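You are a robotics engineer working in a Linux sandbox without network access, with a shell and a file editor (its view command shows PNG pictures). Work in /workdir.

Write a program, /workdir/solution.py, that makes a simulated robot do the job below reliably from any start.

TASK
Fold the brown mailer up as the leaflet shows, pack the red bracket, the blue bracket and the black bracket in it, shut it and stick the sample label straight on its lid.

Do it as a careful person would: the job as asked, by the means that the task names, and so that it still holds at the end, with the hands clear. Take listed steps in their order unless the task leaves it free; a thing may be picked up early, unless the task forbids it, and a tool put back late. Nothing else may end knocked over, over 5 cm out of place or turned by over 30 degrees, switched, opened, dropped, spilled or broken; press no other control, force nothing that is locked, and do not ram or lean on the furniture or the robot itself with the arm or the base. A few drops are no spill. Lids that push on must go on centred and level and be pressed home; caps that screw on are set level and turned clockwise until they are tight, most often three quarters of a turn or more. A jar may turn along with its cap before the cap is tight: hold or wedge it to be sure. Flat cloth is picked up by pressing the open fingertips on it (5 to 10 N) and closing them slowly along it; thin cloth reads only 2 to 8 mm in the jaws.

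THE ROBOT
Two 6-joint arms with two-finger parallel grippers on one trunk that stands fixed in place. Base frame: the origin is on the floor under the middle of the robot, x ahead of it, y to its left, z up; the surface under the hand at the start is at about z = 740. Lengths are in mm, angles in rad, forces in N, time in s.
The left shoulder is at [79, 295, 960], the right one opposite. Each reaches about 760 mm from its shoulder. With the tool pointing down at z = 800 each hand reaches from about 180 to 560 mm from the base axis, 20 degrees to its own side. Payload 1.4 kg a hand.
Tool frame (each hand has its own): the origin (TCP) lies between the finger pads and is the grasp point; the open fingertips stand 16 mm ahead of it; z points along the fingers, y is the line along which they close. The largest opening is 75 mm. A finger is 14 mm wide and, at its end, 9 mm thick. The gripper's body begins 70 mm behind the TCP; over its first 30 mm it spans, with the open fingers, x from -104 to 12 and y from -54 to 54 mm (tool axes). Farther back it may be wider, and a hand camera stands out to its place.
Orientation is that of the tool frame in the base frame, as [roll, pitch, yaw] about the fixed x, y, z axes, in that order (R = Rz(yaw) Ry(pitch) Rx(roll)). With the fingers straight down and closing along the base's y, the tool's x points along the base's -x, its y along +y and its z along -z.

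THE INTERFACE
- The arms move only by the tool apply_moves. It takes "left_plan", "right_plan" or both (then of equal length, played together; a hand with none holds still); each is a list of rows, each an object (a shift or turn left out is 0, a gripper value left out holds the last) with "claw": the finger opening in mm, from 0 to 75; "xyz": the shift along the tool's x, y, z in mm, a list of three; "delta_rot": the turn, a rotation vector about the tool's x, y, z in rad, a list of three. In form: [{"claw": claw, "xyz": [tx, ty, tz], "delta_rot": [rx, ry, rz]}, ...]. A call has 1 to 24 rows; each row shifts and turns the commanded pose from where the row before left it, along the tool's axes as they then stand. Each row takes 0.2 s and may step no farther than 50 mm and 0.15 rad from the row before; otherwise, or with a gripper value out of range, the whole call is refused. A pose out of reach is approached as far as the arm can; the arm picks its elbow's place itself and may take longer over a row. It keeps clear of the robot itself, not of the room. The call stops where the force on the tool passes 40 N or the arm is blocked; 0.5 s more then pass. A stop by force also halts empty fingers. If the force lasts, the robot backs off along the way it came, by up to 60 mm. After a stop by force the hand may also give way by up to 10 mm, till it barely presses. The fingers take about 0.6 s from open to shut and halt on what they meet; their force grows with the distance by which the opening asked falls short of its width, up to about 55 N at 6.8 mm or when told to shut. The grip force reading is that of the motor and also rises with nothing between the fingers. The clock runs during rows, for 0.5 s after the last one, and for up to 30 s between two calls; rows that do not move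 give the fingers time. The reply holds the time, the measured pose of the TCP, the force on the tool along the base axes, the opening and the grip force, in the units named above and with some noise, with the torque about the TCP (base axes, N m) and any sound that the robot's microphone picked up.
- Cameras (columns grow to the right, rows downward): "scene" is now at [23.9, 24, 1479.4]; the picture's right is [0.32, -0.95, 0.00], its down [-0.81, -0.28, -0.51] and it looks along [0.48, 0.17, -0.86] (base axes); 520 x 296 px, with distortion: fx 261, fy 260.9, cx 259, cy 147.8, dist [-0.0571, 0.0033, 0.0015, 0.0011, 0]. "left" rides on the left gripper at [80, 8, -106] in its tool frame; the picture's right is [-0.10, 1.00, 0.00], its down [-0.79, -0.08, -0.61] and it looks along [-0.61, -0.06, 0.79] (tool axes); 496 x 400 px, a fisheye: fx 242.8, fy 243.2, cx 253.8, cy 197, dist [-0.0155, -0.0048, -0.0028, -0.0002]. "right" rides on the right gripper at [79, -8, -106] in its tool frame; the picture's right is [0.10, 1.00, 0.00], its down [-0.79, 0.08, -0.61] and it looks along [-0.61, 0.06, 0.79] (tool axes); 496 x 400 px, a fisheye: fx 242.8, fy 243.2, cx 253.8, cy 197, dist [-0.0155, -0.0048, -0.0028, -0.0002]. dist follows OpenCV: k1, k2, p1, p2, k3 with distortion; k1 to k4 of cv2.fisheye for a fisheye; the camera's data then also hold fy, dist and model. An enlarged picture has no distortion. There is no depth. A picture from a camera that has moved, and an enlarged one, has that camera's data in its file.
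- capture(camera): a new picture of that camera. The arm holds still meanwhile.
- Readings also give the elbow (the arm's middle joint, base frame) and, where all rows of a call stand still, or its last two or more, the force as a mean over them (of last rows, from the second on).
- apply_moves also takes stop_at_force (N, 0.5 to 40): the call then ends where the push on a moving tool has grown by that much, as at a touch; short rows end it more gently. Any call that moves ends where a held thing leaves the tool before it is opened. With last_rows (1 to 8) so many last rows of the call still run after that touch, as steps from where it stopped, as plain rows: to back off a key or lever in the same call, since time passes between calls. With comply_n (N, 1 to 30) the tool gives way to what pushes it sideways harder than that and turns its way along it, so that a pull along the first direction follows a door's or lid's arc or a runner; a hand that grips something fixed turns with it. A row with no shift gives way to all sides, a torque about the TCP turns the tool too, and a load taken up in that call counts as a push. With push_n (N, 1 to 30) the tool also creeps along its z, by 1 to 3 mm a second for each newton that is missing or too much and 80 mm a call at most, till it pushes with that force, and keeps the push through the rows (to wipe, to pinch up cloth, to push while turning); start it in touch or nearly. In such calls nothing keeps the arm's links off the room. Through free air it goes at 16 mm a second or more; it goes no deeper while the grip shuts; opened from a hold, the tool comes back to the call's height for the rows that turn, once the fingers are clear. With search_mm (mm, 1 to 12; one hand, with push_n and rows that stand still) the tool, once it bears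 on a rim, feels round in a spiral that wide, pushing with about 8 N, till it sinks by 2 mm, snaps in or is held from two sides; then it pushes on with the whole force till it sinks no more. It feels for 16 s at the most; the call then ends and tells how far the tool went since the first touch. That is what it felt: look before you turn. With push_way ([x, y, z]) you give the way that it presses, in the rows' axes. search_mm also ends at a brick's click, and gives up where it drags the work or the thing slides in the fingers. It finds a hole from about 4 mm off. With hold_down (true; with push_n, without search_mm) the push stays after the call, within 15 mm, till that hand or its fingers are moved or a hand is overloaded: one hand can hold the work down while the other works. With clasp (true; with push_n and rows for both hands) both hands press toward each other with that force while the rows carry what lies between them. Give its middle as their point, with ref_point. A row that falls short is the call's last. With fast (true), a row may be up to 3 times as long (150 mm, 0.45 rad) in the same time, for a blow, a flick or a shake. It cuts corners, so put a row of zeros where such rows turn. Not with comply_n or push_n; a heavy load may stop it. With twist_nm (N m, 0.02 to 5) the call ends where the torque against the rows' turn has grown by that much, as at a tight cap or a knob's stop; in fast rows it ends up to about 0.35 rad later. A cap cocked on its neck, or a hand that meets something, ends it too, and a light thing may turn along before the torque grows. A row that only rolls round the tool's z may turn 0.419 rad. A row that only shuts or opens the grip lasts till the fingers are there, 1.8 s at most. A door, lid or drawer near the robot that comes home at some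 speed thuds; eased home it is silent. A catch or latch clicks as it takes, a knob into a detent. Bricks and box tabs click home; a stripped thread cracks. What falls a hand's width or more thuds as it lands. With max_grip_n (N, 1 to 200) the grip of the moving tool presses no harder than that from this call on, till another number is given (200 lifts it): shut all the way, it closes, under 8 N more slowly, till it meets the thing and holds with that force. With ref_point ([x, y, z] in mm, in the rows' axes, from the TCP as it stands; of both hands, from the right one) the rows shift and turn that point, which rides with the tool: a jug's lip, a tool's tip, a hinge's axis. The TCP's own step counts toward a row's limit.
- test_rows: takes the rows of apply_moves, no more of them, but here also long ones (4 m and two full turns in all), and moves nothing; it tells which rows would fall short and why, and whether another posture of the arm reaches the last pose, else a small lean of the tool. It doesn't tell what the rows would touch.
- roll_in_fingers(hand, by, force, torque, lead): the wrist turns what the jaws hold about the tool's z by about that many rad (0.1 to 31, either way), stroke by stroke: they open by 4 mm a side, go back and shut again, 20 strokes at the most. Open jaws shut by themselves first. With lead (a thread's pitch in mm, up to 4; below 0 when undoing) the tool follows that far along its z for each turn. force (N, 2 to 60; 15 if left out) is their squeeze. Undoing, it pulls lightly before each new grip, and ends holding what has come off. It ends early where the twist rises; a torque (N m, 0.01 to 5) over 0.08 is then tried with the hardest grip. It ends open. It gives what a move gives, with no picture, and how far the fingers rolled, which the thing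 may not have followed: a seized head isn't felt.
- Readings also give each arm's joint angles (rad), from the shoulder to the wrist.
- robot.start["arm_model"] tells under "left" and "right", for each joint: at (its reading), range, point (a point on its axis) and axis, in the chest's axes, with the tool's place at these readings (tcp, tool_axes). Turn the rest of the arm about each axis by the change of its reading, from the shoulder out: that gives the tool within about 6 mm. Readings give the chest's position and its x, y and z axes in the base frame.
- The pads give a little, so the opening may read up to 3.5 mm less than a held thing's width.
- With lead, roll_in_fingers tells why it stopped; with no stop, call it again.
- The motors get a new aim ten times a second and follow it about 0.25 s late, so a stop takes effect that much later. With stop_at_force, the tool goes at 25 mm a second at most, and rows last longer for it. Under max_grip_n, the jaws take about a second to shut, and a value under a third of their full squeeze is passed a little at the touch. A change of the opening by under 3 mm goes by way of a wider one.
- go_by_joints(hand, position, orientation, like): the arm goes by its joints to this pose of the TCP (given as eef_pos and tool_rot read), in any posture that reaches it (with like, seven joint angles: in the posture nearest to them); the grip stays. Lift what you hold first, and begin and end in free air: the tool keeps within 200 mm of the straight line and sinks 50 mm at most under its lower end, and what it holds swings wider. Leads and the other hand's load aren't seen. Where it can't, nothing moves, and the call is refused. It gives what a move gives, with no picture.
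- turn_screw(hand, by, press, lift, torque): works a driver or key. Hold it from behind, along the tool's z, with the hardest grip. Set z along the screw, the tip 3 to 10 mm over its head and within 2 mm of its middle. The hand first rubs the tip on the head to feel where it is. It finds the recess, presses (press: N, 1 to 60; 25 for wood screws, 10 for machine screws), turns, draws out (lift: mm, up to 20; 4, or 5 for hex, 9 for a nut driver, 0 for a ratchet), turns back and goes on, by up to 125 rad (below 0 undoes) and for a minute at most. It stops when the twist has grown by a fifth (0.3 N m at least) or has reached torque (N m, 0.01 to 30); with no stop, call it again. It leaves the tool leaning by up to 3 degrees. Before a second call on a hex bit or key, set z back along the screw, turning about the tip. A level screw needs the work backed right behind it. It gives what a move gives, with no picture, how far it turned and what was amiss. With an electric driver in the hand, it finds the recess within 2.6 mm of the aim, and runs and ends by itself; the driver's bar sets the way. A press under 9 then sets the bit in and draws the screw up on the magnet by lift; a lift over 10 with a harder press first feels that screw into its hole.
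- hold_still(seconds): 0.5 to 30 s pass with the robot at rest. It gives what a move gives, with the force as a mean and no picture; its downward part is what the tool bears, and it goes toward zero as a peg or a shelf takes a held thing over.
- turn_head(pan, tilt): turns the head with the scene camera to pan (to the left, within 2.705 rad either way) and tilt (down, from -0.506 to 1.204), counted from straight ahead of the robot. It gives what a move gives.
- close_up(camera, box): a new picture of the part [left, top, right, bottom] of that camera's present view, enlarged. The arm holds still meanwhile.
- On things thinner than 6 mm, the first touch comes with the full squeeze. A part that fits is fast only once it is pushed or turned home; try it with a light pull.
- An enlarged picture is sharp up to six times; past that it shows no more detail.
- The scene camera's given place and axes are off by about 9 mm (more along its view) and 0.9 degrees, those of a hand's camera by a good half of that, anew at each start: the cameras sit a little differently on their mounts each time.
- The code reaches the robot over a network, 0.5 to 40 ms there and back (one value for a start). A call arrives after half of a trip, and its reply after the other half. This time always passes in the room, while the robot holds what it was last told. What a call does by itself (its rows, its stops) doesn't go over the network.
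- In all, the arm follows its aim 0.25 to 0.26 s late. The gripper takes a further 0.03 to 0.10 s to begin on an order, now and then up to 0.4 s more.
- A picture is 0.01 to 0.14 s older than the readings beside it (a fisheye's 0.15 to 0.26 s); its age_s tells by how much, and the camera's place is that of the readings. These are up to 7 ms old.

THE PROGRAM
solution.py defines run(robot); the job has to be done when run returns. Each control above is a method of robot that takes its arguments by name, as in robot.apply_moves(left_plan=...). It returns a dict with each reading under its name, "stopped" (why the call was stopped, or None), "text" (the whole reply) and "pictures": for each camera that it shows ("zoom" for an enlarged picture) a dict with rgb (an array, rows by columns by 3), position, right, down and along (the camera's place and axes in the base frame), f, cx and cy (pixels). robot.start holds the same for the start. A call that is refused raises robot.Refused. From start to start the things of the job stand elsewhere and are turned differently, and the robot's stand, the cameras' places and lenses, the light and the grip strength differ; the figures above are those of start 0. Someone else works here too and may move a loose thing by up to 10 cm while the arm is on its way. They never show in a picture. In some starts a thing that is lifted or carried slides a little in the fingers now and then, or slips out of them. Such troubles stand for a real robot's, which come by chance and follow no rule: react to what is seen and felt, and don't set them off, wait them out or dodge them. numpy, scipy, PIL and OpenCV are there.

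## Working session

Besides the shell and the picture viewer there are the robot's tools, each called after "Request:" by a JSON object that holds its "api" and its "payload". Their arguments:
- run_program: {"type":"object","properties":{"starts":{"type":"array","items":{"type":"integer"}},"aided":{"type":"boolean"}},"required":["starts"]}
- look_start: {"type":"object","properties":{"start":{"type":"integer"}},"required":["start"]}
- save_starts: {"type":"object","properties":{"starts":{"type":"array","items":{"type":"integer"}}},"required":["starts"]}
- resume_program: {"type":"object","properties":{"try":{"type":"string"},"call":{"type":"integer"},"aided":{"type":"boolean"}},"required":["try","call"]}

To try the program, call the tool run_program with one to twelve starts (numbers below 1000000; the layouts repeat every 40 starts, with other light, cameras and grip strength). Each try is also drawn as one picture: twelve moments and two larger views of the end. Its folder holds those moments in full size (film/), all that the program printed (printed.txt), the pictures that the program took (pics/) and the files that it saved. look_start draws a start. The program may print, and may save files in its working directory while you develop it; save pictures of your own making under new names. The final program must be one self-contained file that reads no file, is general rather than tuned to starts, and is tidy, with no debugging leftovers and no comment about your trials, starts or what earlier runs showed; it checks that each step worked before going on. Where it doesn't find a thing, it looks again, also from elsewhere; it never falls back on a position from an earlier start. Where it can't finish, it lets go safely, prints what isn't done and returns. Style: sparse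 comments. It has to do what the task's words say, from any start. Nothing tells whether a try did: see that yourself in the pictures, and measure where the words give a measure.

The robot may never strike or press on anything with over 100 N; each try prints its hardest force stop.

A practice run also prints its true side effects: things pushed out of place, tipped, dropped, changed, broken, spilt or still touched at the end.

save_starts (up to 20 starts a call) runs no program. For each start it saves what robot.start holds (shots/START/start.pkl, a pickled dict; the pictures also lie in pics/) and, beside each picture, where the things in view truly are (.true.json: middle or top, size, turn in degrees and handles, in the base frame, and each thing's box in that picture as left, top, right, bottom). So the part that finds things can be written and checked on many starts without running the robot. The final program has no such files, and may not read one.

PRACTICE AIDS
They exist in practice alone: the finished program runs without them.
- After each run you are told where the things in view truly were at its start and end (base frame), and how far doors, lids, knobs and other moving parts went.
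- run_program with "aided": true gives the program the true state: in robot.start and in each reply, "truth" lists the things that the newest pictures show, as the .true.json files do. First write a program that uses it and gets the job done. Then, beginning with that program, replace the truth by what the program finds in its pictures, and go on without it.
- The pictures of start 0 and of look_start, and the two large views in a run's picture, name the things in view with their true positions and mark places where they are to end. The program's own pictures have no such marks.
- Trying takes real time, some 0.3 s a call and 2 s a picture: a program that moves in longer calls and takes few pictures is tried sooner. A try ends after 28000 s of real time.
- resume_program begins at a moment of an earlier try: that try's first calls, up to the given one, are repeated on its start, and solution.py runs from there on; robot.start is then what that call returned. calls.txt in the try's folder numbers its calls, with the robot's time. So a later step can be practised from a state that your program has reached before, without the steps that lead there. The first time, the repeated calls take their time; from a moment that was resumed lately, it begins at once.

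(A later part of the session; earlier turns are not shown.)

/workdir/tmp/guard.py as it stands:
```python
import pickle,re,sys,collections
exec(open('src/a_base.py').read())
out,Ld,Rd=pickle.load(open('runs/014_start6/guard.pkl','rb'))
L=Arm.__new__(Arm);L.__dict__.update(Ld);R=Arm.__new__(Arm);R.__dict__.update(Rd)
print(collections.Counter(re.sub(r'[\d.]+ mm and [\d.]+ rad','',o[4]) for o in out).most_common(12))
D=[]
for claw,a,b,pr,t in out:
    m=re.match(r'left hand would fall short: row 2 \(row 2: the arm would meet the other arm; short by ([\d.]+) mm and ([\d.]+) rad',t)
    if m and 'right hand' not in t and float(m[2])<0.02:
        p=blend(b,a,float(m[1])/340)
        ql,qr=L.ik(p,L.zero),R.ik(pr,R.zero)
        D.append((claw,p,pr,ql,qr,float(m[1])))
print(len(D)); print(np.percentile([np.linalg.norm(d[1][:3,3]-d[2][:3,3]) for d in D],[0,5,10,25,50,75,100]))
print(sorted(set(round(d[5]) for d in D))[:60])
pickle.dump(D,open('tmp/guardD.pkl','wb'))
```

```bash
cd /workdir; cat src/d_see.py src/e_cal.py src/f_plan.py src/g_weave.py
```

```text
OUTLINE = both([
    (0, -103.3), (5.5, -104.8), (9.5, -108.8), (11, -114.3), (90.2, -114.3), (90.2, -112.5), (117.5, -110.8),
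    (142, -96.8), (142, -64), (138, -60), (142, -58.2), (151.4, -58.2), (151.4, -53.9), (213.8, -50.8),
    (213.8, -41), (216, -39.5), (216, -20), (213.8, -18.5), (213.8, 18.5), (216, 20), (216, 39.5), (213.8, 41),
    (213.8, 50.8), (151.4, 53.9), (151.4, 58.2), (142, 58.2), (138, 60), (142, 64), (142, 96.8), (117.5, 110.8),
    (90.2, 112.5), (90.2, 114.5), (92.3, 119.2), (102.6, 125.6), (114.7, 138.7), (130.8, 164.3), (130.8, 201.2),
    (82.6, 217.6), (82.6, 224.6), (77.1, 224.6), (77.1, 253), (76.1, 260.7), (72.2, 268.4), (64.7, 274.5),
    (54.5, 277)])


def edge_points(poly, step=5.0, shortest=7.0):
    """Points along a counter-clockwise outline, and the outward normals there."""
    points, normals = [], []
    for a, b in zip(poly, np.roll(poly, -1, 0)):
        length = np.linalg.norm(b - a)
        if length >= shortest:
            t = (b - a) / length
            count = max(1, int(length / step))
            for s in 2 + (length - 4) * (np.arange(count) + 0.5) / count:
                points.append([*(a + t * s), 0])
                normals.append([t[1], -t[0], 0])
    return np.array(points), np.array(normals)


# ---------------------------------------------------------------- seeing

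class View:
    """A picture, its camera's believed pose, and how like card or bench each pixel is."""

    def __init__(self, pic, cam, tone):
        self.pic, self.cam = pic, cam
        f = np.log(pic["rgb"].astype(np.float32) + 4)
        self.red = f[..., 0] - f[..., 1] - tone[0]
        self.blue = f[..., 2] - f[..., 1] - tone[1]
        self.light = pic["rgb"].mean(-1, dtype=np.float32) / tone[2]
        self.card = (self.red - 1.5 * self.blue) / 0.5
        self.green = 1 - (self.red + 0.583 * self.blue) / 0.292

    def px(self, points):
        return project(self.pic, self.cam, points)


def bench_tone(pic):
    rgb = cv2.blur(pic["rgb"].astype(np.float32), (3, 3))
    f = np.log(rgb + 4)
    u, v = f[..., 0] - f[..., 1], f[..., 2] - f[..., 1]
    ok = (rgb[..., 1] > 70) & (u < -0.08) & (u > -0.6) & (v < 0) & (v > -0.45) & (u + v < -0.24)
    return np.median(u[ok]), np.median(v[ok]), np.median(rgb[ok].mean(-1))


def plan_grid(z, cell, xs=(100, 900), ys=(-600, 700)):
    gx, gy = np.meshgrid(np.arange(*xs, cell), np.arange(*ys, cell), indexing="ij")
    return np.stack([gx, gy, np.full(gx.shape, z)], -1)


def find_blank(view):
    """Rough pose of the flat blank in a scene view, and how well it fits (0 to 1)."""
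    cell, half = 4.0, 62
    grid = plan_grid(TABLE + CARD, cell)
    uv = view.px(grid)
    light = np.nan_to_num(sample(view.light, uv))
    card = np.nan_to_num(sample(view.card, uv))
    is_card = (card > 0.55) & (card < 1.7) & (light > 0.55)
    is_bench = (np.nan_to_num(sample(view.green, uv)) > 0.55) & (light > 0.5)
    vote = is_card.astype(np.float32) - is_bench
    middle, best = vec(0, 70), (-np.inf,)
    for yaw in rad(np.arange(0, 360, 3)):
        poly = (OUTLINE - middle) @ rot(Z * yaw)[:2, :2].T / cell + half
        inside = cv2.fillPoly(np.zeros((2 * half + 1,) * 2, np.uint8), [np.rint(poly[:, ::-1]).astype(np.int32)], 1)
        ring = cv2.dilate(inside, np.ones((9, 9), np.uint8)) - inside
        kernel = inside.astype(np.float32) - ring
        score = cv2.filter2D(vote, -1, kernel, borderType=cv2.BORDER_CONSTANT) / np.abs(kernel).sum()
        k = np.unravel_index(score.argmax(), score.shape)
        if score[k] > best[0]:
            best = score[k], grid[k], yaw
    score, p, yaw = best
    return flat(p[0], p[1], yaw) @ frame(p=(0, -middle[1], 0)), score


def card_edges(view, uv, normal, reach):
    """How far along each normal the card gives way to the bench, or nan."""
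    s = np.arange(-reach - 3, reach + 3.1, 0.5)
    line = uv[:, None] + s[:, None] * normal[:, None]
    red, card = sample(view.red, line), sample(view.card, line)
    green, light = sample(view.green, line), sample(view.light, line)
    inner, outer = slice(0, -13), slice(13, None)
    middle = (red[:, inner] + red[:, outer]) / 2
    here, ahead = red[:, 6:-7], red[:, 7:-6]
    ok = ((here > middle) & (ahead <= middle) & (card[:, inner] > 0.6) & (green[:, outer] > 0.6)
          & (light[:, inner] > 0.45) & (light[:, outer] > 0.45))
    where = np.where(ok, s[6:-7] + 0.5 * (here - middle) / np.maximum(here - ahead, 1e-6), np.inf)
    found = where[np.arange(len(uv)), np.abs(where).argmin(1)]
    return np.where(np.isfinite(found), found, np.nan)


def image_normals(view, cam, points, tangents, outward):
    uv = project(view.pic, cam, points)
    t = unit(project(view.pic, cam, points + tangents) - uv + 1e-9)
    n = np.c_[t[:, 1], -t[:, 0]]
    return uv, n * np.sign(((project(view.pic, cam, points + outward) - uv) * n).sum(1))[:, None]


def sight_blank(view, blank, reaches=(24, 14, 7, 4, 3)):
    """Matches the flat blank's outline: its points, their outward normals, their pixels and the normals there."""
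    points, outward = edge_points(OUTLINE)
    start = inv(blank) @ view.cam
    facing = ((start[:3, 3] - points) * outward).sum(1) > 0
    points[:, 2] = np.where(facing, MID, CARD)
    x = np.zeros(6)
    for reach in reaches:
        uv, n = image_normals(view, start @ nudge(x), points, np.cross(Z, outward), outward)
        d = card_edges(view, uv, n, reach)
        ok = np.isfinite(d)
        if ok.sum() < 60:
            return None
        seen = uv[ok] + n[ok] * d[ok, None]

        def misfit(x):
            off = ((project(view.pic, start @ nudge(x), points[ok]) - seen) * n[ok]).sum(1)
            return np.r_[off, x[:3] / 40, x[3:] / 0.2]

        fit = least_squares(misfit, x, loss="soft_l1", f_scale=reach / 8, x_scale=[1, 1, 1, .004, .004, .004])
        x = fit.x
    if np.median(np.abs(fit.fun)) > 0.9:
        return None
    return {"points": points[ok], "seen": seen, "normal": n[ok], "cam": start @ nudge(x), "pic": view.pic}


def find_tip(pic, light, guess):
    """The topmost point of the dark finger near a guessed pixel."""
    u0, v0 = int(guess[0]) - 24, int(guess[1]) - 24
    patch = cv2.resize(light[v0:v0 + 64, u0:u0 + 48], None, fx=4, fy=4, interpolation=cv2.INTER_CUBIC)
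    level = (np.percentile(patch, 8) + np.median(patch[:64])) / 2
    _, parts = cv2.connectedComponents((patch < level).astype(np.uint8))
    roots = parts[-1][parts[-1] > 0]
    if not len(roots):
        return None
    v, u = np.nonzero(parts == np.bincount(roots).argmax())
    top = v <= v.min() + 4
    if v.min() == 0 or np.ptp(u[top]) > 28:
        return None
    return vec(u0 + (u[top].mean() + 0.5) / 4 - 0.5, v0 + v.min() / 4 - 0.5)


# ---------------------------------------------------------------- calibration against the flat blank

TIPS = np.array([[6.2, -39.0, 16.0], [6.2, 39.0, 16.0]])
EYE_SPREAD = vec(4, 4, 8, .008, .008, .008, .01, 1, 1)


def survey_poses(arm, eye, blank, count):
    """Well spread postures from which the hand's camera sees the blank."""
    target = at(blank, (0, 50, 0))
    bearing = np.arctan2(*(target - arm.points[0])[1::-1])
    found = []
    for roll in rad(np.arange(-100, 101, 25)):
        for pitch in rad([-10, 10, 30, 50]):
            for lean in rad([-25, 0, 25]):
                for aside in (-0.25, 0.25):
                    r = rot(Z * bearing) @ rot(-Y * pitch) @ rot(X * lean) @ rot(Z * roll) @ DOWN
                    ray = r @ eye.nominal[:3, :3] @ unit([aside, -0.3, 1])
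                    if ray[2] > -0.55:
                        continue
                    place = target + ray * 265 / ray[2] - r @ eye.nominal[:3, 3]
                    pose = frame(r, place)
                    wrist = at(pose, (-44, 0, -150))
                    if not (880 < place[2] < 1000 and -60 < arm.side * wrist[1] + 150 < 540 and place[0] < 560):
                        continue
                    q = arm.solve(pose)
                    if arm.margin(q) > 0.12:
                        found.append((pose, q))
    chosen = []
    while found and len(chosen) < count:
        apart = [min([np.linalg.norm((q - c) * [2, 1.5, 1.5, 1.5, 1.5, 0.7]) for _, c in chosen], default=-abs(q[5]))
                 for _, q in found]
        chosen.append(found.pop(int(np.argmax(apart))))
    return [pose for pose, q in sorted(chosen, key=lambda c: c[1][5])]


def survey(rig, hand, blank, count):
    sights, lights = [], []
    for pose in survey_poses(rig[hand], rig.eyes[hand], blank, count):
        try:
            rig.jump(hand, pose)
        except rig.robot.Refused:
            continue
        rig.call("hold_still", seconds=0.6)
        view = rig.look(hand)
        sight = sight_blank(view, blank)
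        if sight:
            sights.append(dict(sight, pic=view.raw, camera=hand, q=rig[hand].q.copy()))
        lights.append(view.light)
    if lights:
        eye = rig.eyes[hand]
        light = np.percentile(lights, 70, axis=0).astype(np.float32)
        eye.tips = [find_tip(eye.pic, light, project(eye.pic, eye.nominal, tip)) for tip in TIPS]
    return sights


def adjust(rig, placings):
    """Fits joints, cameras and the blank's poses to all sights. placings: [(rough blank pose, sights)]."""
    spread, index = [], {}

    def add(key, values):
        index[key] = slice(len(spread), len(spread) + len(values))
        spread.extend(values)

    terms = []
    for name in rig.eyes:
        add(name, EYE_SPREAD * (1.5 if name == "scene" else 1))
        add((name, "edge"), [0.7])
    for hand in HANDS:
        add((hand, "joints"), [.015, .008, .008, .03, .035, .04, 4, 4, 3, .01, .015])

    def edge_term(k, blank, sight, key):
        name = sight["camera"]
        eye = rig.eyes[name]
        sag = None if name == "scene" else rig[name].sag(sight["q"])

        def term(x):
            if name == "scene":
                base = camera_pose(sight["pic"])
            else:
                base = rig[name].truly(sight["q"] + x[index[key]], x[index[name, "joints"]], sag) @ eye.nominal
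            error, (dx, dy, dyaw) = x[index[name]], x[index[k]]
            uv = project(eye.corrected(sight["pic"], error), base @ nudge(error),
                         at(blank @ flat(dx, dy, dyaw, 0), sight["points"]))
            return (((uv - sight["seen"]) * sight["normal"]).sum(1) + x[index[name, "edge"]]) / 0.6

        return term, [name, (name, "edge"), k] + ([] if name == "scene" else [(name, "joints"), key])

    def tip_term(hand, tip, seen):
        eye = rig.eyes[hand]

        def term(x):
            error = x[index[hand]]
            return (project(eye.corrected(eye.pic, error), eye.nominal @ nudge(error), tip) - seen) / 0.5

        return term, [hand]

    for k, (blank, sights) in enumerate(placings):
        add(k, [50, 50, 0.2])
        for j, sight in enumerate(sights):
            if sight["camera"] != "scene":
                add((k, j), [0.001] * 3 + [0.0015] * 3)
            terms.append(edge_term(k, blank, sight, (k, j)))
    for hand in HANDS:
        terms += [tip_term(hand, tip, seen) for tip, seen in zip(TIPS, rig.eyes[hand].tips) if seen is not None]

    spread = np.array(spread)
    x, basis = np.zeros(len(spread)), np.diag(spread) * 1e-5
    for tolerance in (np.inf, np.inf, 8, 4, 2, 1, 1, 1):
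        normal, pull = np.eye(len(x)), x / spread
        for term, keys in terms:
            cols = np.concatenate([np.arange(len(x))[index[key]] for key in keys])
            r = term(x)
            jac = np.array([term(x + basis[c]) - r for c in cols]) / 1e-5
            weighted = jac / (1 + (r / (tolerance * (1 if len(keys) > 1 else 3))) ** 2)
            normal[np.ix_(cols, cols)] += weighted @ jac.T
            pull[cols] += weighted @ r
        x = x - np.linalg.solve(normal, pull) * spread
    for name, eye in rig.eyes.items():
        eye.error = x[index[name]]
    for hand in HANDS:
        rig[hand].error = x[index[hand, "joints"]]
    misfit = max(np.median(np.abs(term(x))) for term, keys in terms if len(keys) > 1)
    return [blank @ flat(*x[index[k]], 0) for k, (blank, _) in enumerate(placings)], misfit


def zoom_box(rig, points, pad=6):
    """The part of the scene picture that holds these points."""
    eye = rig.eyes["scene"]
    uv = project(eye.corrected(eye.pic), camera_pose(eye.pic) @ nudge(eye.error), points)
    return np.r_[np.maximum(uv.min(0) - pad, 0), np.minimum(uv.max(0) + pad, (519, 295))]


def sight_from_head(rig, blank):
    view = rig.look("scene", zoom_box(rig, at(blank, np.c_[OUTLINE, 0 * OUTLINE[:, 0]]), 12))
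    sight = sight_blank(view, blank)
    return [dict(sight, pic=view.raw, camera="scene")] if sight else []


def park(rig, hand):
    rig.jump(hand, frame(rot(Z * -0.0) @ DOWN, (270, rig[hand].side * 370, 1010)))


# ---------------------------------------------------------------- keeping clear

# Balls (x, y, z, radius) that stand for the hand, the two wrist links and the forearm.
BALLS = [np.array(b, float) for b in (
    [(-6, -3, -77, 19), (-66, 6, -68, 11), (-98, -35, -100, 8), (-100, 35, -98, 6), (-50, -35, -97, 9),
     (-44, 39, -99, 9), (-18, -54, -113, 6), (-12, 35, -97, 8), (-44, 4, -146, 34), (91, 0, -124, 10), (39, 2, -124, 4)],
    [(-2, 0, 2, 38), (66, 0, -9, 39)],
    [(0, -28, 13, 35), (2, 31, 12, 33), (68, 0, 83, 37), (-29, 0, 37, 9)],
    [(-53, 0, 0, 32), (-121, 0, 0, 29)])]
RADII = np.concatenate(BALLS)[:, 3]


def balls(arm, poses):
    """Where an arm's balls are for a stack of tool poses."""
    q = arm.ik(poses)
    bearing, pitch, fore = -arm.side * q[..., 0], q[..., 1:4].sum(-1), q[..., 1:3].sum(-1) - np.arctan2(60, 245)
    out = np.stack([np.cos(bearing), np.sin(bearing), 0 * bearing], -1)
    pivot = np.cross(Z, out)
    link = np.sin(pitch)[..., None] * out + np.cos(pitch)[..., None] * Z
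    along = np.sin(fore)[..., None] * out + np.cos(fore)[..., None] * Z
    swing = np.cross(link, pivot)
    x, y, z, p = np.moveaxis(poses[..., :3, :], -1, 0)
    wrist = p + WRIST[0] * x + WRIST[2] * z
    frames = [(p, x, y, z), (wrist, swing, np.cross(z, swing), z),
              (wrist - 74 * link, swing, pivot, link), (wrist - 74 * link, along, pivot, np.cross(along, pivot))]
    return np.concatenate([o[..., None, :] + b[:, :3] @ np.stack(axes, -2) for b, (o, *axes) in zip(BALLS, frames)], -2)


def apart(a, b):
    """The least gap between each of the arm postures a and all of the postures b."""
    b, radii = b.reshape(-1, 3), np.tile(RADII, b.size // 3 // len(RADII))
    squares = (a * a).sum(-1)[..., None] + (b * b).sum(-1) - 2 * a @ b.T
    return ((np.sqrt(np.maximum(squares, 0)) - radii).min(-1) - RADII).min(-1)


def slack(arm, poses):
    """How far the joints stay from their limits, in rad, for a stack of poses."""
    q = arm.solve(poses)
    return np.minimum(arm.margin(q), np.nan_to_num(2.5 - q[..., 2], nan=-1))


def other(hand):
    return HANDS[hand == "left"]


def lifted(arm, pose, height):
    """Joints for a posture that high above a pose, drawn in toward the shoulder as far as need be."""
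    inward = unit((arm.points[0] - pose[:3, 3]) * (1, 1, 0))
    q = arm.solve(np.array([shifted(pose, Z * height + inward * s) for s in np.arange(0, 200, 10)]))
    q = q[np.argmax(q[:, 2] > 0.6)]
    return np.clip(q, arm.limits[:, 0] + 0.05, arm.limits[:, 1] - 0.05)


def between(arm, stations, step=30.0):
    """Tool poses along straight joint motions."""
    poses = []
    for a, b in zip(stations, stations[1:]):
        count = int(np.ceil(max(np.abs((b - a) * (450, 450, 350, 280, 280, 280)).max() / step,
                                *np.divide(gap(arm.fk(a), arm.fk(b)), (step, 0.11)), 1)))
        poses += [arm.truly(a + (b - a) * s) for s in np.arange(1, count + 1) / count]
    return poses


def travel(rig, hand, goal, claw, cloud):
    """Takes a hand through free air, over what is in its way."""
    arm, mate = rig[hand], rig[other(hand)]
    corners, others = hand_corners(max(claw, arm.claw)), balls(mate, mate.pose)
    best = None
    for up, down in ((0, 0), (50, 50), (110, 50), (50, 110), (110, 110), (170, 170), (240, 240)):
        stations = [arm.solve(arm.aim), lifted(arm, arm.aim, up), lifted(arm, goal, down), arm.solve(goal)]
        poses = between(arm, stations if up else stations[::3])
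        gaps = np.array([min(room(p, max(claw, arm.claw), cloud), room(p, claw, cloud),
                             at(p, corners)[:, 2].min() - TABLE) for p in poses])
        gaps = np.minimum(gaps, apart(balls(arm, np.array(poses)), others))
        ends = np.minimum(np.arange(len(poses)) + 1, np.arange(len(poses))[::-1])
        score = (gaps - np.minimum(ends * 6, 25)).min()
        if best is None or score > best[0]:
            best = score, poses
        if score > 0:
            break
    rig.move(step=45, turn=0.14, rest=1, **{hand: [(p, claw) for p in best[1]]})
    rig.settle(hand)


# ---------------------------------------------------------------- choosing how to hold the hand

def turns(v):
    return Rotation.from_rotvec(v.reshape(-1, 3)).as_matrix().reshape(v.shape[:-1] + (3, 3))


def attitudes(cameras, towards, tilts):
    c, a, t = rad([(c, a, t) for c in cameras for t in tilts for a in (towards if t else [0])]).T
    return turns(np.c_[np.sin(a), -np.cos(a), 0 * a] * t[:, None]) @ turns((c - np.pi)[:, None] * Z) @ DOWN


ATTITUDES = attitudes(range(0, 360, 18), range(0, 360, 20), (0, 12, 23, 33, 43))


def stack(r, p):
    t = np.zeros(np.broadcast_shapes(r.shape[:-2], np.shape(p)[:-1]) + (4, 4))
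    t[..., :3, :3], t[..., :3, 3], t[..., 3, 3] = r, p, 1
    return t


def backed(poses, distance):
    return poses @ frame(p=(0, 0, -distance))


def standing(r, claw, point, push=None):
    """Poses with the fingertips' lowest corner at the point's height, and around it or, along push, up to it."""
    tips = vec(*[(x, s * (claw / 2 + y), 16) for x in (-6, 8) for y in (0, 9) for s in (-1, 1)]) @ r.swapaxes(-1, -2)
    middle = tips.mean(-2)
    p = point - middle * (1, 1, 0) - Z * tips[..., 2].min(-1)[..., None]
    if push is not None:
        p = p - push * ((tips - middle[..., None, :]) @ push).max(-1)[..., None]
    return stack(r, p)


def rooms(poses, claw, cloud):
    """How far the fingers, and the rest of the hand, stay from a cloud at each of the poses."""
    points = ((cloud - poses[:, None, :3, 3]) @ poses[:, :3, :3]).astype(np.float32)
    body = np.min([b.distance(points).min(-1) for b in BODY], 0)
    points[..., 1] = np.abs(points[..., 1]) - claw / 2
    return np.min([b.distance(points).min(-1) for b in FINGER], 0), body


def leeway(rig, hand, poses, claw, cloud, touched=None, mate=None):
    """The least room, in mm, that each pose leaves to all that limits it. The fingers may meet `touched`."""
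    arm = rig[hand]
    free = slack(arm, poses)
    free = np.where(free > 0.02, free * 150, -99)
    corners = hand_corners(claw)
    corners = corners[corners[:, 2] < -20]
    free = np.minimum(free, (poses[:, 2, :3] @ corners.T).min(1) + poses[:, 2, 3] - TABLE)
    k = np.flatnonzero(free > -5)
    if not len(k):
        return free
    b = balls(arm, poses[k])
    trunk = np.linalg.norm(np.maximum(b[..., ::2] - (156, 840), 0), axis=-1)
    found = [(np.minimum(trunk, b[..., 0] - 105) - RADII).min(1)]
    cloud = cloud[np.linalg.norm(cloud - poses[k, :3, 3].mean(0), axis=1) < 420]
    if len(cloud):
        found += rooms(poses[k], claw, cloud)
        found.append((np.linalg.norm(b[:, 11:, None] - cloud[::4], axis=-1).min(-1) - RADII[11:]).min(1))
    if touched is not None:
        fingers, body = rooms(poses[k], claw, touched)
        found += [12 + 4 * np.minimum(fingers, 0) + 99 * (fingers > 0), body]
    if mate is not None:
        found.append(apart(b, mate) - 4)
    free[k] = np.minimum(free[k], np.min(found, 0))
    return free


def weave(arm, options, frees, extra=0, enough=16):
    """Picks one pose of each stack, for the most room and the least turning. Gives the poses and the least room."""
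    total, trail, before = None, [], None
    for poses, free in zip(options, frees):
        cost = np.maximum(enough - free, 0) ** 2 / 16 + extra
        keep = np.argsort(cost)[:260]
        q = np.nan_to_num(arm.ik(poses[keep]), nan=9)
        if total is None:
            total, came = cost[keep], None
        else:
            ways = total[:, None] + 8 * ((before[:, None] - q) ** 2 * (4, 2, 2, 2, 2, 1)).sum(-1)
            total, came = ways.min(0) + cost[keep], ways.argmin(0)
        trail.append((keep, came))
        before = q
    k, picks = total.argmin(), []
    for keep, came in trail[::-1]:
        picks.insert(0, keep[k])
        k = None if came is None else came[k]
    return [poses[k] for poses, k in zip(options, picks)], min(free[k] for free, k in zip(frees, picks))


def posture(arm):
    """An arm's balls where it is and where it is told to be."""
    return balls(arm, np.array([arm.pose, arm.truly(arm.ik(arm.command))]))
```

```bash
cd /workdir; cat exp/dev.py exp/guard.py exp/off.py exp/lib.py
```

```text
import pickle, base64, zlib
np.set_printoptions(suppress=True,linewidth=200,precision=2)
def save_state(rig,name,**extra):
    d={'arms':{h:a.__dict__ for h,a in rig.arms.items()},'eyes':{h:a.__dict__ for h,a in rig.eyes.items()},'extra':extra,'calls':getattr(rig,'ncalls',0)}
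    pickle.dump(d,open(name+'.state','wb')); print('STATE',name,'call',d['calls'])
def load_state(robot):
    d=pickle.loads(zlib.decompress(base64.b64decode(STATE)))
    g=Rig.__new__(Rig); g.robot=robot; g.last=robot.start; g.arms={}; g.eyes={}; g.ncalls=d['calls']
    for h,v in d['arms'].items(): g.arms[h]=Arm.__new__(Arm); g.arms[h].__dict__.update(v); 'bias' in v or (setattr(g.arms[h],'bias',np.zeros(6)),g.arms[h].forget())
    for h,v in d['eyes'].items(): g.eyes[h]=Eye.__new__(Eye); g.eyes[h].__dict__.update(v)
    return g,d['extra']
_call=Rig.call
def _counted(self,name,**a):
    self.ncalls=getattr(self,'ncalls',0)+1
    r=_call(self,name,**a)
    odd=[l for l in r['text'].split('\n') if not l.startswith(('clock','left_','right_','chest','head pan','taken','stops so far')) and 'joints allow' not in l and 'times; it has' not in l]
    if odd or r['stopped']: print('  [%d]'%self.ncalls,' | '.join(odd).replace('; the commanded pose is now the measured one','')[:200])
    self.heard=getattr(self,'heard','')+''.join(l for l in odd if l.startswith('heard'))
    if 'truth' in r: self.truth=r['truth']
    return r
Rig.call=_counted
def angles(g):
    out={}
    for t in getattr(g,'truth',[]):
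        if 'now' in t: out[''.join(w[0] for w in t['name'].split()[2:])]=t['now']
        if t['name']=='brown mailer': out['box']=(t['centre'],t['yaw'],t['tilt'])
    return out
def show(g,tag='',cam='scene',B=None,pts=None):
    if B is not None and cam=='scene':
        p=at(B,np.array([[x,y,z] for x in(-220,220) for y in(-130,230) for z in (0,60)]) if pts is None else pts)
        g.look('scene',zoom_box(g,p))
    else: g.look(cam)
    print(tag,'#%d'%g.ncalls,' '.join('%s=%s'%kv for kv in angles(g).items() if kv[0]=='box' or abs(kv[1])>0.5))
def rel(g,h,B,tip=None):
    return at(inv(B)@g[h].pose,TIP if tip is None else tip), B[:3,:3].T@g[h].force
NAMES={'front wall':'front','back wall':'back','lid':'lid','tuck':'tuck','tuck flap':'tuck','lid tuck':'tuck'}
for _s in SIDES: NAMES.update({_s+' outer wall':_s+' outer',_s+' wall top':_s+' top',_s+' inner wall':_s+' inner',_s+' front ear':_s+' front ear',_s+' back ear':_s+' back ear',_s+' lid wing':_s+' wing'})
def truth_box(g,box,cams=('scene',),off=None):
    """box updated from the truth of fresh pictures"""
    ang=dict(box.angles); pose=box.pose; tilt=0
    for c in cams:
        g.look(c); piv={}
        for t in g.truth:
            n=t['name'].replace('brown mailer ','')
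            if 'now' in t and n in NAMES: ang[NAMES[n]]=t['now']; piv[NAMES[n]]=t
            elif 'now' in t and 'mailer' in t['name']: print('??',n)
            if t['name']=='brown mailer':
                o=getattr(g,'off',vec(2,1,0.4)) if off is None else off
                pose=flat(t['centre'][0]+o[0],t['centre'][1]+o[1],rad(t['yaw']+o[2])); tilt=t['tilt']; z=t['centre'][2]
    b=Box(pose,ang); b.tilt=tilt
    return b
def brief(b):
    sh=lambda n:''.join(w[0] for w in n.split()) if ' ' in n else n
    return '(%.0f %.0f %.0f t%d) '%(*b.pose[:2,3],np.degrees(yaw_of(b.pose)),getattr(b,'tilt',0))+' '.join('%s=%.0f'%(sh(k),v) for k,v in b.angles.items() if abs(v)>1.5 and (k in ('lid','tuck') or 'wing' in k or min(b.angles['left top'],b.angles['right top'],b.angles['left inner'],b.angles['right inner'])<70))
def clear(g,l,r):
    return float(apart(balls(g['left'],l[None]),balls(g['right'],r[None]))[0])
# offline: exec(open('exp/off.py').read()); g,e=offline('runs/008_start6/cal.state')
import glob,base64,zlib,types
for _p in sorted(glob.glob('/workdir/src/[a-y]_*.py'))+['/workdir/exp/dev.py','/workdir/exp/guard.py']: exec(open(_p).read())
def offline(path):
    global STATE
    STATE=base64.b64encode(zlib.compress(open(path,'rb').read()))
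    return load_state(types.SimpleNamespace(start={}))
def reachmap(A,poses,rs=range(260,621,30),yaws=range(-180,180,15),m=0.05):
    """poses in box frame (z from table). rows r of box centre, cols yaw relative to radial"""
    P=np.array(poses); print('     '+''.join('%-4d'%y if y%45==0 else '' if y%45==15 else '  ' for y in yaws))
    for r in rs:
        T=np.array([flat(60+r,A.side*300,rad(y)) for y in yaws])
        q=A.ik(T[:,None]@P); mg=A.margin(q); mg=np.where(q[...,2]>2.45,-1,mg).min(1)
        print('%4d '%r+''.join('# ' if v>m else '. ' for v in mg))
def audit(steps,held=()):
    for b,p,c in steps:
        rest=[n for n in PANELS if n not in held]
        d={n:min(room(p,c,b.cloud([n]),n not in held),99) for n in PANELS}
        w=min(d,key=d.get); u=-p[:3,2]
        print('  tilt %3.0f az %4.0f cam %4.0f tip %s floor %4.0f body %4.0f  %s %.0f'%(np.degrees(np.arccos(u[2])),np.degrees(np.arctan2(-u[1],-u[0])),np.degrees(np.arctan2(p[1,0],p[0,0])),at(p,TIP).round(),at(p,hand_corners(c))[:,2].min(),at(p,hand_corners(c)[48:])[:,2].min(),w,d[w]))
def tips(claw):
    return np.array([(x,s*(claw/2+y),16) for x in(-6,8) for y in(0,9) for s in(-1,1)],float)
def foot(R,claw,point,push=None):
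    """pose whose lowest tip corner is at point's height, and whose leading tip face (along push) is at point"""
    t=tips(claw)@R.T
    p=np.array(point,float)-t.mean(0)*(1,1,0)-Z*t[:,2].min()
    if push is not None:
        c=t-t.mean(0); p=p-push*(c@push).max()
    return frame(R,p)
class Dev:
    def __init__(s,robot):
        s.g,s.e=load_state(robot); s.box=Box(s.e['box'],s.e.get('angles'))
    def st(s,tag,cams=('scene',),h='left'):
        g=s.g; s.box=truth_box(g,s.box,cams); A=g[h]
        print(' %-7s#%d'%(tag,g.ncalls),at(inv(s.box.pose)@A.pose,TIP).round(),'w%.0f g%.0f'%(A.width,g.last[h+'_grip_force']),brief(s.box))
    def save(s,name,**k): save_state(s.g,name,box=s.box.pose,angles=s.box.angles,**k)
    def pin(s,h,xy,tilt=20,press=18,claw=75,cam=180,toward=0,z=CARD):
        g=s.g; p=at(s.box.pose,(*xy,z)); b=np.degrees(np.arctan2(*(p-g[h].points[0])[1::-1]))
        R=attitude(b+cam,b+toward,tilt); P=foot(R,claw,p)
        g.move(rest=1,**{h:[(shifted(P,Z*120),claw),shifted(P,Z*12)]}); g.settle(h); g.move(step=4,rest=1,**{h:[P,(P,claw,-press*Z)]})
        print('pin',g[h].force,(g[h].pose[:3,3]-P[:3,3]).round(1),np.degrees(gap(g[h].pose,P)[1]).round(1)); return P
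def press(g,h,P,box,claw=50,force=18):
    travel(g,h,shifted(P,Z*15),claw,box.cloud()); g.move(step=4,rest=1,**{h:[P,(P,claw,-force*Z)]})
def felt(A):
    "force the tips exert, from the joints' yield"
    J=np.array([A.torques(A.q,e) for e in np.eye(3)]).T; tau=(A.ik(A.command)+A.bias-A.q)/SOFT
    w=1/(DRAG/SOFT); return np.linalg.lstsq(J*w[:,None],tau*w,rcond=None)[0]
def pitched(p,lift=0): return frame(p=(0,0,lift))@hinge(vec(0,-WALL_Y,0),X,rad(p))
def back_off(p,d): return p@frame(p=(0,0,-d))
def unpin(g,h):
    A=g[h]; g.move(**{h:[(A.aim,A.claw,0*Z),shifted(A.aim,Z*30)]})
def home(g,h,cloud):
    travel(g,h,frame(attitude(180+g[h].side*20,g[h].side*20,20),(270,g[h].side*380,960)),g[h].claw,cloud)
def zoom(g,box,top=200):
    g.look('scene',zoom_box(g,at(box.pose,np.array([[x,y,z] for x in(-215,215) for y in(-120,130) for z in (0,top)]))))

def tell(box,poses):
    for p in poses:
        p=inv(box.pose)@p; u=p[:3,2]
        print('   tip',at(p,TIP).round(),'tilt %.0f lean %.0f cam %.0f'%(np.degrees(np.arccos(-u[2])),np.degrees(np.arctan2(-u[1],-u[0])),np.degrees(np.arctan2(p[1,0],p[0,0]))))
LEVEL=np.concatenate([attitudes((a,a+180),[a],(8,18,26,34,42)) for a in range(0,360,15)])
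def plan_pin(g,h,box,side,claw=36,states=None):
    s=SIDES[side]; spots=[(-s*x,y,CARD) for x in (30,45,58,70) for y in (-20,-5,10)]
    P=np.concatenate([box.pose@standing(LEVEL,claw,vec(*p)) for p in spots])
    tip=at(inv(box.pose),(P@vec([1,claw/2+5,16,1],[1,-claw/2-5,16,1]).T).transpose(0,2,1)[...,:3])
    P=P[(np.abs(tip[...,0]).max(1)<84)&(np.abs(tip[...,1]).max(1)<46)]
    cloud=np.concatenate([b.raised() for b in states or [box]])
    free=np.minimum(leeway(g,h,P,claw,cloud),leeway(g,h,backed(P,40),claw,cloud)); P,free=P[free>-5],free[free>-5]
    if not len(P): return None,-9
    away=(-s*at(inv(box.pose),balls(g[h],P))[...,0]-RADII).min(1)
    k=np.argmax(np.minimum(free,14)*3+np.minimum(away,45)*0.5); return P[k],free[k]
def plan_ear(g,h,box,name,mate,last=150):
    opts,frees,pushes=[],[],[]; rest=box.raised([name]); a0=box.angles[name]
    for a in [a0,a0]+[a for a in (30,60,90,115,135) if a>a0+10]+[last]:
        b=box.bent({name:a}); F=b.frame(name); push=unit(F[:3,2]*(1,1,0)); lever=np.interp(a,(0,60),(43,39))
        p=at(F,(lever,0,-MID)); p[2]=box.pose[2,3]+np.interp(a,(100,135),(12,6))
        P=standing(ATTITUDES,0,p-push*(8 if not opts else 0),push); own=b.cloud([name]); high=own[:,2]>p[2]+30
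        cloud=np.r_[rest,own[high]+push*4]
        free=leeway(g,h,P,0,cloud,own,mate)
        if not opts or a==last: free=np.minimum(free,leeway(g,h,backed(P,50),0,cloud,own,mate))
        opts.append(P); frees.append(free); pushes.append(push)
    poses,room=weave(g[h],opts,frees,(1+ATTITUDES[:,2,2])*4)
    return poses,pushes,room
def jaws(box,s,x1,z1,claw,lean,y=-15,front=25):
    "pose with the leading finger's inner tip edge (its lowest end) at x1,z1"
    R=rot(Y*s*rad(lean))@rot(X*rad(front))@attitude(-90); d=np.sign(R[0,1])*-s
    return box.pose@tip_at(R,vec(s*x1,y,z1),vec(8,d*claw/2,16))
def jaws2(box,s,x,z,claw,lean,y=-15,front=25):
    "pose with the trailing finger's inner tip edge (its lowest end) at x,z"
    R=rot(X*rad(front))@rot(Y*s*rad(lean))@attitude(-90); d=np.sign(R[0,1])*s
    return box.pose@tip_at(R,vec(s*x,y,z),vec(8,d*claw/2,16))
def jaws3(box,s,x,z,claw,lean,y=-15,front=25):
    "pose with the leading finger's outer tip edge (its lowest end) at x,z"
    R=rot(X*rad(front))@rot(Y*s*rad(lean))@attitude(-90); d=np.sign(R[0,1])*-s
    return box.pose@tip_at(R,vec(s*x,y,z),vec(8,d*(claw/2+9),16))
def sidest(d,tag,side,p=None):
    g=d.g; d.box=b=truth_box(g,d.box,(side,)); a=b.angles; A=g[side]
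    print(' %-8s#%d o%.0f t%.0f i%.0f ears %.0f %.0f walls %.0f %.0f w%.0f g%.0f'%(tag,g.ncalls,a[side+' outer'],a[side+' top'],a[side+' inner'],a[side+' front ear'],a[side+' back ear'],a['front'],a['back'],A.width,g.last[side+'_grip_force']),'' if p is None else ((A.pose[:3,3]-p[:3,3])@b.pose[:3,:3]).round())
def follow(d,side,way,fn,look=(),y=-10):
    g=d.g; s=SIDES[side]; box=d.box; inward=-s*box.pose[:3,0]
    for k,w in enumerate(way):
        p=fn(box,s,*w[:4],y,w[4])
        for n in range(3):
            why=g.move(step=5,turn=0.07,rest=1,**{side:(p,w[2],inward*w[5]-Z*w[6])})
            if not why: break
            if 'left the tool' not in why: raise Failed('stop')
        if k in look: sidest(d,'%d,%d'%w[:2],side,p)
def held(box,side,o,phi,slant=20,y=-5):
    s=SIDES[side]; b=box.bent({side+' outer':o,side+' top':phi-o-3,side+' inner':3})
    opts=[gripping(b,side+' inner',(30,y*s),-slant*s,f) for f in (0,1)]
    return min(opts,key=lambda p:p[:3,0]@box.pose[:3,1])
def touching(r,claw,point,push):
    tips=vec(*[(x,s*(claw/2+y),16) for x in (-6,8) for y in (0,9) for s in (-1,1)])@r.swapaxes(-1,-2)
    middle=tips.mean(-2)
    return stack(r,point-middle-push*((tips-middle[...,None,:])@push).max(-1)[...,None])
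def chain(name):
    out=[name]
    for n,p in PANELS.items():
        if p.parent in out: out.append(n)
    return out
def plan_wall(g,h,box,name,mate,x,last=147):
    opts,frees,pushes=[],[],[]; a0=box.angles[name]; rest=box.raised(chain(name))
    for a in [a0,a0]+[a for a in (70,90,110,125,137) if a>a0+10]+[last]:
        b=box.bent({name:a}); F=b.frame(name); push=F[:3,2]; along=np.sign(F[:3,1]@box.pose[:3,0])
        p=at(F,(43,x*along,-MID))
        P=touching(ATTITUDES,0,p-push*(12 if not opts else 0),push); own=b.cloud(chain(name)); near=np.linalg.norm(own-p,axis=1)<35
        free=leeway(g,h,P,0,np.r_[rest,own[~near]+push*4],own[near],mate)
        if not opts: free=np.minimum(free,leeway(g,h,backed(P,50),0,rest,own,mate))
        opts.append(P); frees.append(free); pushes.append(push)
    poses,room=weave(g[h],opts,frees,(1+ATTITUDES[:,2,2])*4)
    return poses,pushes,room
def plan_pin2(g,h,box,states,spots,claw):
    s=SIDES[h]
    P=np.concatenate([box.pose@standing(LEVEL,claw,vec(s*x,y,CARD)) for x,y in spots])
    tip=at(inv(box.pose),(P@vec([1,claw/2+5,16,1],[1,-claw/2-5,16,1]).T).transpose(0,2,1)[...,:3])
    P=P[(np.abs(tip[...,0]).max(1)<205)&(np.abs(tip[...,1]).max(1)<46)]
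    cloud=np.concatenate([b.raised() for b in states])[::2]
    free=np.minimum(leeway(g,h,P,claw,cloud),leeway(g,h,backed(P,40),claw,cloud)); P,free=P[free>-5],free[free>-5]
    if not len(P): return None,-9
    away=(s*at(inv(box.pose),balls(g[h],P))[...,0]-RADII).min(1); x=s*at(inv(box.pose),P[:,:3,3])[:,0]
    k=np.argmax(np.minimum(free,12)*3+np.minimum(away,120)*0.5-x*0.3); return P[k],free[k]
def do_wall(d,h,name,x):
    g=d.g; poses,pushes,r=plan_wall(g,h,d.box,name,posture(g[other(h)]),x); print(name,r); tell(d.box,poses[1::2])
    travel(g,h,backed(poses[0],50),0,d.box.raised()); g.move(step=8,rest=1,**{h:poses[0]}); g.settle(h)
    for k,(p,u) in enumerate(zip(poses[1:],pushes[1:])):
        g.move(step=6,turn=0.07,rest=1,**{h:(p,0,u*min(0.5*k,2))})
    d.st('swept',(h,),h)
    g.move(rest=1,**{h:(p,0,unit(u-Z)*17)}); g.call('hold_still',seconds=8); d.st('held',(h,'scene'),h)
    g.move(step=8,**{h:[(p,0,0*Z)]+poses[-2:1:-1]+[poses[0],backed(poses[0],60)]}); d.st('free',(h,'scene'),h)
def do_ear(d,side,name,last=132):
    g=d.g; poses,pushes,r=plan_ear(g,side,d.box,name,posture(g[other(side)]),last); print(name,r)
    travel(g,side,backed(poses[0],50),0,d.box.raised()); g.move(step=8,rest=1,**{side:poses[0]}); g.settle(side)
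    g.move(step=6,turn=0.07,rest=1,**{side:[(p,0,u*min(0.5+0.3*k,1.2)) for k,(p,u) in enumerate(zip(poses[1:],pushes[1:]))]})
    g.call('hold_still',seconds=6); d.st('held',(side,),side)
    g.move(step=8,**{side:[(poses[-2],0,0*Z),poses[-3],poses[-4],backed(poses[-4],60)]}); d.st('free',(side,'scene'),side)
def do_side(d,side):
    g=d.g; s=SIDES[side]; A=g[side]; box=d.box; inward=-s*box.pose[:3,0]
    way=[(223,0,0,0,15,0,3),(213,0,0,0,15,4,3),(211,16,0,0,15,4.5,0),(205,31,0,0,15,4.5,0),(194,44,0,0,15,4,0),(178,52,0,0,15,3,0),(160,54,0,0,15,1.5,0),(142,48,0,0,15,1.5,0)]
    travel(g,side,shifted(jaws3(box,s,*way[0][:4],-10,15),Z*20),0,box.raised())
    follow(d,side,way,jaws3,(7,))
    g.call('hold_still',seconds=5)
    g.move(step=10,**{side:[(jaws3(box,s,175,52,0,0,-10,15),0,0*Z),jaws3(box,s,210,50,0,0,-10,15),jaws3(box,s,215,90,0,10,-10,15)]})
    G=held(box,side,3,62)
    g.move(step=15,**{side:[(backed(G,50),45),G]},rest=1); g.grip(rest=1,**{side:0})
    g.move(step=5,turn=0.07,rest=1,**{side:[(held(box,side,o,phi,30),0,3*(Z*np.cos(rad(o))+inward*np.sin(rad(o)))) for o,phi in ((20,64),(40,68),(60,74),(72,80))]}); sidest(d,'lift',side)
    g.call('hold_still',seconds=6)
    G=held(box,side,40,66,30)
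    g.move(step=8,**{side:(G,0,0*Z)}); g.grip(**{side:40}); g.move(**{side:backed(A.aim,45)}); sidest(d,'free',side); d.save('raised')
def do_roll(d,side):
    g=d.g; s=SIDES[side]; A=g[side]; box=d.box
    way=[(215,36,50,42,20,0,0),(185,28,50,42,18,0,0),(150,28,50,42,15,0.5,0),(130,33,50,42,15,0.5,0),(112,40,50,42,15,0.5,0),(96,44,50,42,18,0.5,0),(96,44,50,30,22,0.5,0),(96,44,52,18,28,0.5,1),(96,44,54,6,30,0.5,2),(96,32,50,3,30,0.5,3),(96,20,40,3,30,0.5,2),(96,12,28,3,30,0.5,1),(96,10,18,0,30,0,1)]
    g.move(step=15,**{side:[(shifted(jaws2(box,s,*way[0][:4],0,20),Z*50),50)]})
    follow(d,side,way,jaws2,range(5,20),0)
    d.save('hooked')
    for k in range(12):
        g.heard=''
        follow(d,side,[(99,30,28,-3,30,0,0),(99,30,12,-6,30,0,0),(97,14,12,-6,30,0,8)],jaws2,(2,),0)
        if 'click' in g.heard: break
    follow(d,side,[(100,20,50,0,30,0,0)],jaws2,(0,),0); d.save('side')
WIDE=attitudes(range(0,360,24),range(0,360,15),(15,30,45,60,75,90))
def plan_poke(g,h,box,name,point,crease,angles,mate):
    opts,frees=[],[]
    for k,a in enumerate(angles):
        b=box.bent({crease:a}); F=b.frame(name); p=at(F,(*point,-MID)); push=F[:3,2]
        P=touching(WIDE,0,p,push); own=b.cloud(chain(crease)); near=np.linalg.norm(own-p,axis=1)<35; rest=b.raised(chain(crease))
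        free=leeway(g,h,P,0,np.r_[rest,own[~near]+push*4],own[near],mate)
        if not k: free=np.minimum(free,leeway(g,h,backed(P,45),0,box.raised(),None,mate))
        opts.append(P); frees.append(free)
    poses,r=weave(g[h],opts,frees); return poses,push,r
def poke(d,h,name,point,crease,tgt,force):
    g=d.g; b=d.box; poses,push,r=plan_poke(g,h,b,name,point,crease,(b.angles[crease]-10,tgt),posture(g[other(h)])); print(name,r); tell(b,poses)
    travel(g,h,backed(poses[0],45),0,b.raised()); g.move(step=8,rest=1,**{h:poses[0]}); g.settle(h); g.move(step=4,rest=2,**{h:(poses[1],0,push*force)}); sidest(d,'pushed',other(h))
    g.move(step=8,**{h:[(poses[0],0,0*Z),backed(poses[0],45)]}); sidest(d,'let go',other(h))
def lid_attitudes(box,side,slants=(0,15,30,45,60),swings=(-10,0,10,20)):
    "fingers pointing inward along the lid's plane, closing across it"
    s=SIDES[side]; L=box.frame('lid')[:3,:3]; up,n=L[:,0],L[:,2]; out=s*box.pose[:3,0]; R=[]; info=[]
    for a in slants:
        for b in swings:
            z0=-out*np.cos(rad(a))-up*np.sin(rad(a)); z=z0*np.cos(rad(b))-n*np.sin(rad(b)); y=n*np.cos(rad(b))+z0*np.sin(rad(b))
            for f in (1,-1): R.append(np.c_[np.cross(y*f,z),y*f,z]); info.append((a,b,f))
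    return np.array(R),info
def fold_way(box,name,R,where):
    C=box.crease(name); y=at(inv(C),where)[1]; f=np.sign(R[:,:,1]@C[:3,2]); k=PANELS[name].length/48
    lead=R@TIP+R[:,:,1]*f[:,None]*(20*k+4.5)
    return [(stack(R,at(C,(a*k,y,n*k))-lead),C[:3,:3]@vec(fa,0,fn)) for a,n,fa,fn in ((40,-4,0,0),(33,18,0,0.5),(18,34,-1,1),(0,38,-2,0.3),(-20,38,-3,-0.5),(-42,38,-2.5,-0.5))],40*k
def plan_fold(g,side,box,name,u,x,mate):
    R,info=lid_attitudes(box,side,swings=(-8,0,8)); s=SIDES[side]; L=box.frame('lid')
    way,claw=fold_way(box,name,R,at(L,(u,-s*x,0))); rest=box.cloud([n for n in PANELS if n not in (name,'lid')]); free=99; lid=box.cloud(['lid',side+' wing'])
    for P,push in way: free=np.minimum(free,leeway(g,side,P,claw,rest if name!='tuck' else box.cloud([n for n in PANELS if n not in (name,'lid',side+' wing')]),None,mate))
    free=np.minimum(free,rooms(P,claw,lid)[1])
    free=np.minimum(free,leeway(g,side,backed(way[0][0],45),claw,box.cloud(),None,mate))
    return way,claw,free,info
def plan_hold(g,side,box,u,mate):
    R,info=lid_attitudes(box,side,swings=(0,)); s=SIDES[side]
    P=stack(R,at(box.frame('lid'),(u,-s*(WING_X-12),0))-R@TIP); rest=box.cloud([n for n in PANELS if n not in (side+' wing','lid')])
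    return P,np.minimum(leeway(g,side,P,40,rest,None,mate),leeway(g,side,backed(P,70),40,box.cloud(),None,mate)),info
def do_hold(d,side):
    g=d.g; P,free,info=plan_hold(g,side,d.box,38,posture(g[other(side)])); k=np.argmax(free); print('hold',info[k],free[k])
    travel(g,side,backed(P[k],70),40,d.box.cloud()); g.move(step=8,rest=1,**{side:P[k]}); g.settle(side); g.move(rest=1,**{side:P[k]}); g.grip(rest=1,**{side:0}); d.st('hold',(side,'scene'),side)
def do_fold(d,side,name,u,x,shut=0,scale=1):
    g=d.g; h=other(side); way,claw,free,info=plan_fold(g,side,d.box,name,u,x,posture(g[h])); k=np.argmax(np.minimum(free,12)-np.abs(np.array(info)[:,1])*0.2); print(name,info[k],free[k])
    travel(g,side,backed(way[0][0][k],45),claw,d.box.cloud()); g.move(step=8,rest=1,**{side:way[0][0][k]}); g.settle(side); H=g[h].aim
    for n,(P,push) in enumerate(way[1:]):
        g.move(step=5,rest=1,**{side:(P[k],claw,push*scale),h:(H,0,-push*scale)})
        if n>1: d.st('w%d'%n,(side,),side)
    C=d.box.crease(name); P=shifted(P[k],-C[:3,2]*(claw/2-max(shut,10)/2-2))
    g.move(step=3,rest=2,**{side:(P,shut,0*Z),h:(H,0,0*Z)}); g.call('hold_still',seconds=6); d.st('pinch',(side,'scene'),side); zoom(g,d.box)
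def let_go(d,side):
    g=d.g; A=g[side]; g.move(step=5,**{side:(shifted(A.aim,d.box.frame('lid')[:3,2]*22),62)}); g.move(step=10,**{side:backed(g[side].aim,70)}); d.st('free',(side,'scene'),side)
def plan_break(g,side,box,name,points,slants,mate,last=65):
    opts=[(p,a,f) for p in points for a in slants for f in (0,1)]; rest=box.cloud([n for n in PANELS if n!=name]); way=[]; free=99
    for w in (box.angles[name],20,42,last):
        b=box.bent({name:w}); P=np.array([gripping(b,name,*o) for o in opts]); way.append(P)
        free=np.minimum(free,leeway(g,side,P,30 if len(way) in (1,3) else 3,rest,None,mate))
    for P in (way[0],way[2]): free=np.minimum(free,leeway(g,side,backed(P,50),30,rest,None,mate))
    return way,free,opts
def do_break(d,side,name):
    g=d.g; s=SIDES[side]
    if name=='tuck': way,free,opts=plan_break(g,side,d.box,name,[(30,-s*52)],[-s*a for a in (20,35,50,65,80)],posture(g[other(side)]))
    else: way,free,opts=plan_break(g,side,d.box,name,[(24,y*s) for y in (-10,0,8)],[s*a for a in (0,15,30,45,60)],posture(g[other(side)]))
    k=np.argmax(free); print(name,opts[k],free[k])
    travel(g,side,backed(way[0][k],50),30,d.box.cloud()); g.move(step=8,rest=1,**{side:way[0][k]}); g.settle(side); g.move(rest=1,**{side:way[0][k]}); g.grip(rest=1,**{side:0})
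    g.move(step=5,turn=0.08,rest=3,**{side:[P[k] for P in way[1:]]}); d.st('bent',(side,'scene'),side)
    g.move(step=5,turn=0.08,**{side:way[2][k]}); g.grip(**{side:30}); g.move(step=10,**{side:backed(way[2][k],50)}); d.st('free',(side,'scene'),side)
def do_shut(d,h,x=0):
    g=d.g; box=d.box; opts=[];frees=[];pushes=[]; a0=box.angles['lid']
    for a in [a0-12]+[a for a in (45,60,75,86) if a>a0+5]+[96]:
        b=box.bent({'lid':a}); F=b.frame('lid'); p=at(F,(88,x,-MID)); P=touching(ATTITUDES,0,p,F[:3,2]); own=b.cloud(chain('lid')); near=np.linalg.norm(own-p,axis=1)<35
        opts.append(P); pushes.append(F[:3,2]); frees.append(leeway(g,h,P,0,np.r_[b.raised(chain('lid')),own[~near]+F[:3,2]*4],own[near],posture(g[other(h)])))
    poses,r=weave(g[h],opts,frees,(1+ATTITUDES[:,2,2])*4); print('shut',r); tell(box,poses[::2])
    travel(g,h,shifted(poses[0],-pushes[0]*15+Z*30),0,box.cloud()); g.move(step=8,rest=1,**{h:poses[0]}); g.settle(h)
    for p,u in zip(poses[1:],pushes[1:]):
        g.move(step=5,turn=0.07,rest=1,**{h:(p,0,u*1)}); d.st('lid',(h,'scene'),h)
    for f in (4,9):
        g.move(rest=3,**{h:(p,0,-Z*f)}); d.st('press%d'%f,(h,'scene'),h)
    g.call('hold_still',seconds=5)
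    g.move(step=5,**{h:[(p,0,0*Z),shifted(p,Z*60)]}); d.st('up',(h,'scene'),h); zoom(g,d.box,100)
def do_wallhold(d,h,states=None):
    g=d.g; s=SIDES[h]; b=d.box; opts=[((34,y*s),a*s,f) for y in (25,45,60) for a in (0,15,30,45) for f in (0,1)]
    P=np.array([gripping(b,'front',*o) for o in opts]); rest=np.concatenate([x.cloud([n for n in PANELS if n!='front']) for x in states or [b]]); mate=posture(g[other(h)])
    free=np.minimum(leeway(g,h,P,24,rest,None,mate),leeway(g,h,backed(P,50),24,rest,None,mate))
    away=(s*at(inv(b.pose),balls(g[h],P))[...,0]-RADII).min(1); k=np.nanargmax(np.minimum(free,12)*3+np.minimum(away,40)*0.5); print('wallhold',opts[k],free[k],away[k]); tell(b,P[k:k+1])
    travel(g,h,backed(P[k],50),24,b.cloud()); g.move(step=8,rest=1,**{h:P[k]}); g.settle(h); g.move(rest=1,**{h:P[k]}); g.grip(rest=1,**{h:0}); d.st('wallhold',(h,'scene'),h)
def do_tip(d,h,x):
    g=d.g; box=d.box; opts=[];frees=[];pushes=[]; a0=box.angles['lid']; m=other(h); H=g[m].aim
    for a in [a0-9,a0,20,42]:
        b=box.bent({'lid':a}); F=b.frame('lid'); p=at(F,(88,x,-MID)); P=touching(WIDE,0,p,F[:3,2]); own=b.cloud(chain('lid')); near=np.linalg.norm(own-p,axis=1)<35
        opts.append(P); pushes.append(F[:3,2]); frees.append(leeway(g,h,P,0,np.r_[b.raised(chain('lid')),own[~near]+F[:3,2]*4],own[near],posture(g[m])))
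        if a<a0: frees[0]=np.minimum(frees[0],leeway(g,h,backed(P,40),0,box.cloud()))
    poses,r=weave(g[h],opts,frees,(1+WIDE[:,2,2])*2); print('tip',r); tell(box,poses[::3])
    travel(g,h,backed(poses[0],40),0,box.cloud()); g.move(step=8,rest=1,**{h:poses[0]}); g.settle(h)
    for p,u,f in zip(poses[1:],pushes[1:],(1,4,3)):
        g.move(step=5,turn=0.07,rest=1,**{h:(p,0,u*f)}); d.st('lid',(h,'scene'),h)
    g.call('hold_still',seconds=3)
    g.move(step=8,**{h:[(poses[2],0,0*Z),poses[1]]}); d.st('free',(h,'scene'),h)
```

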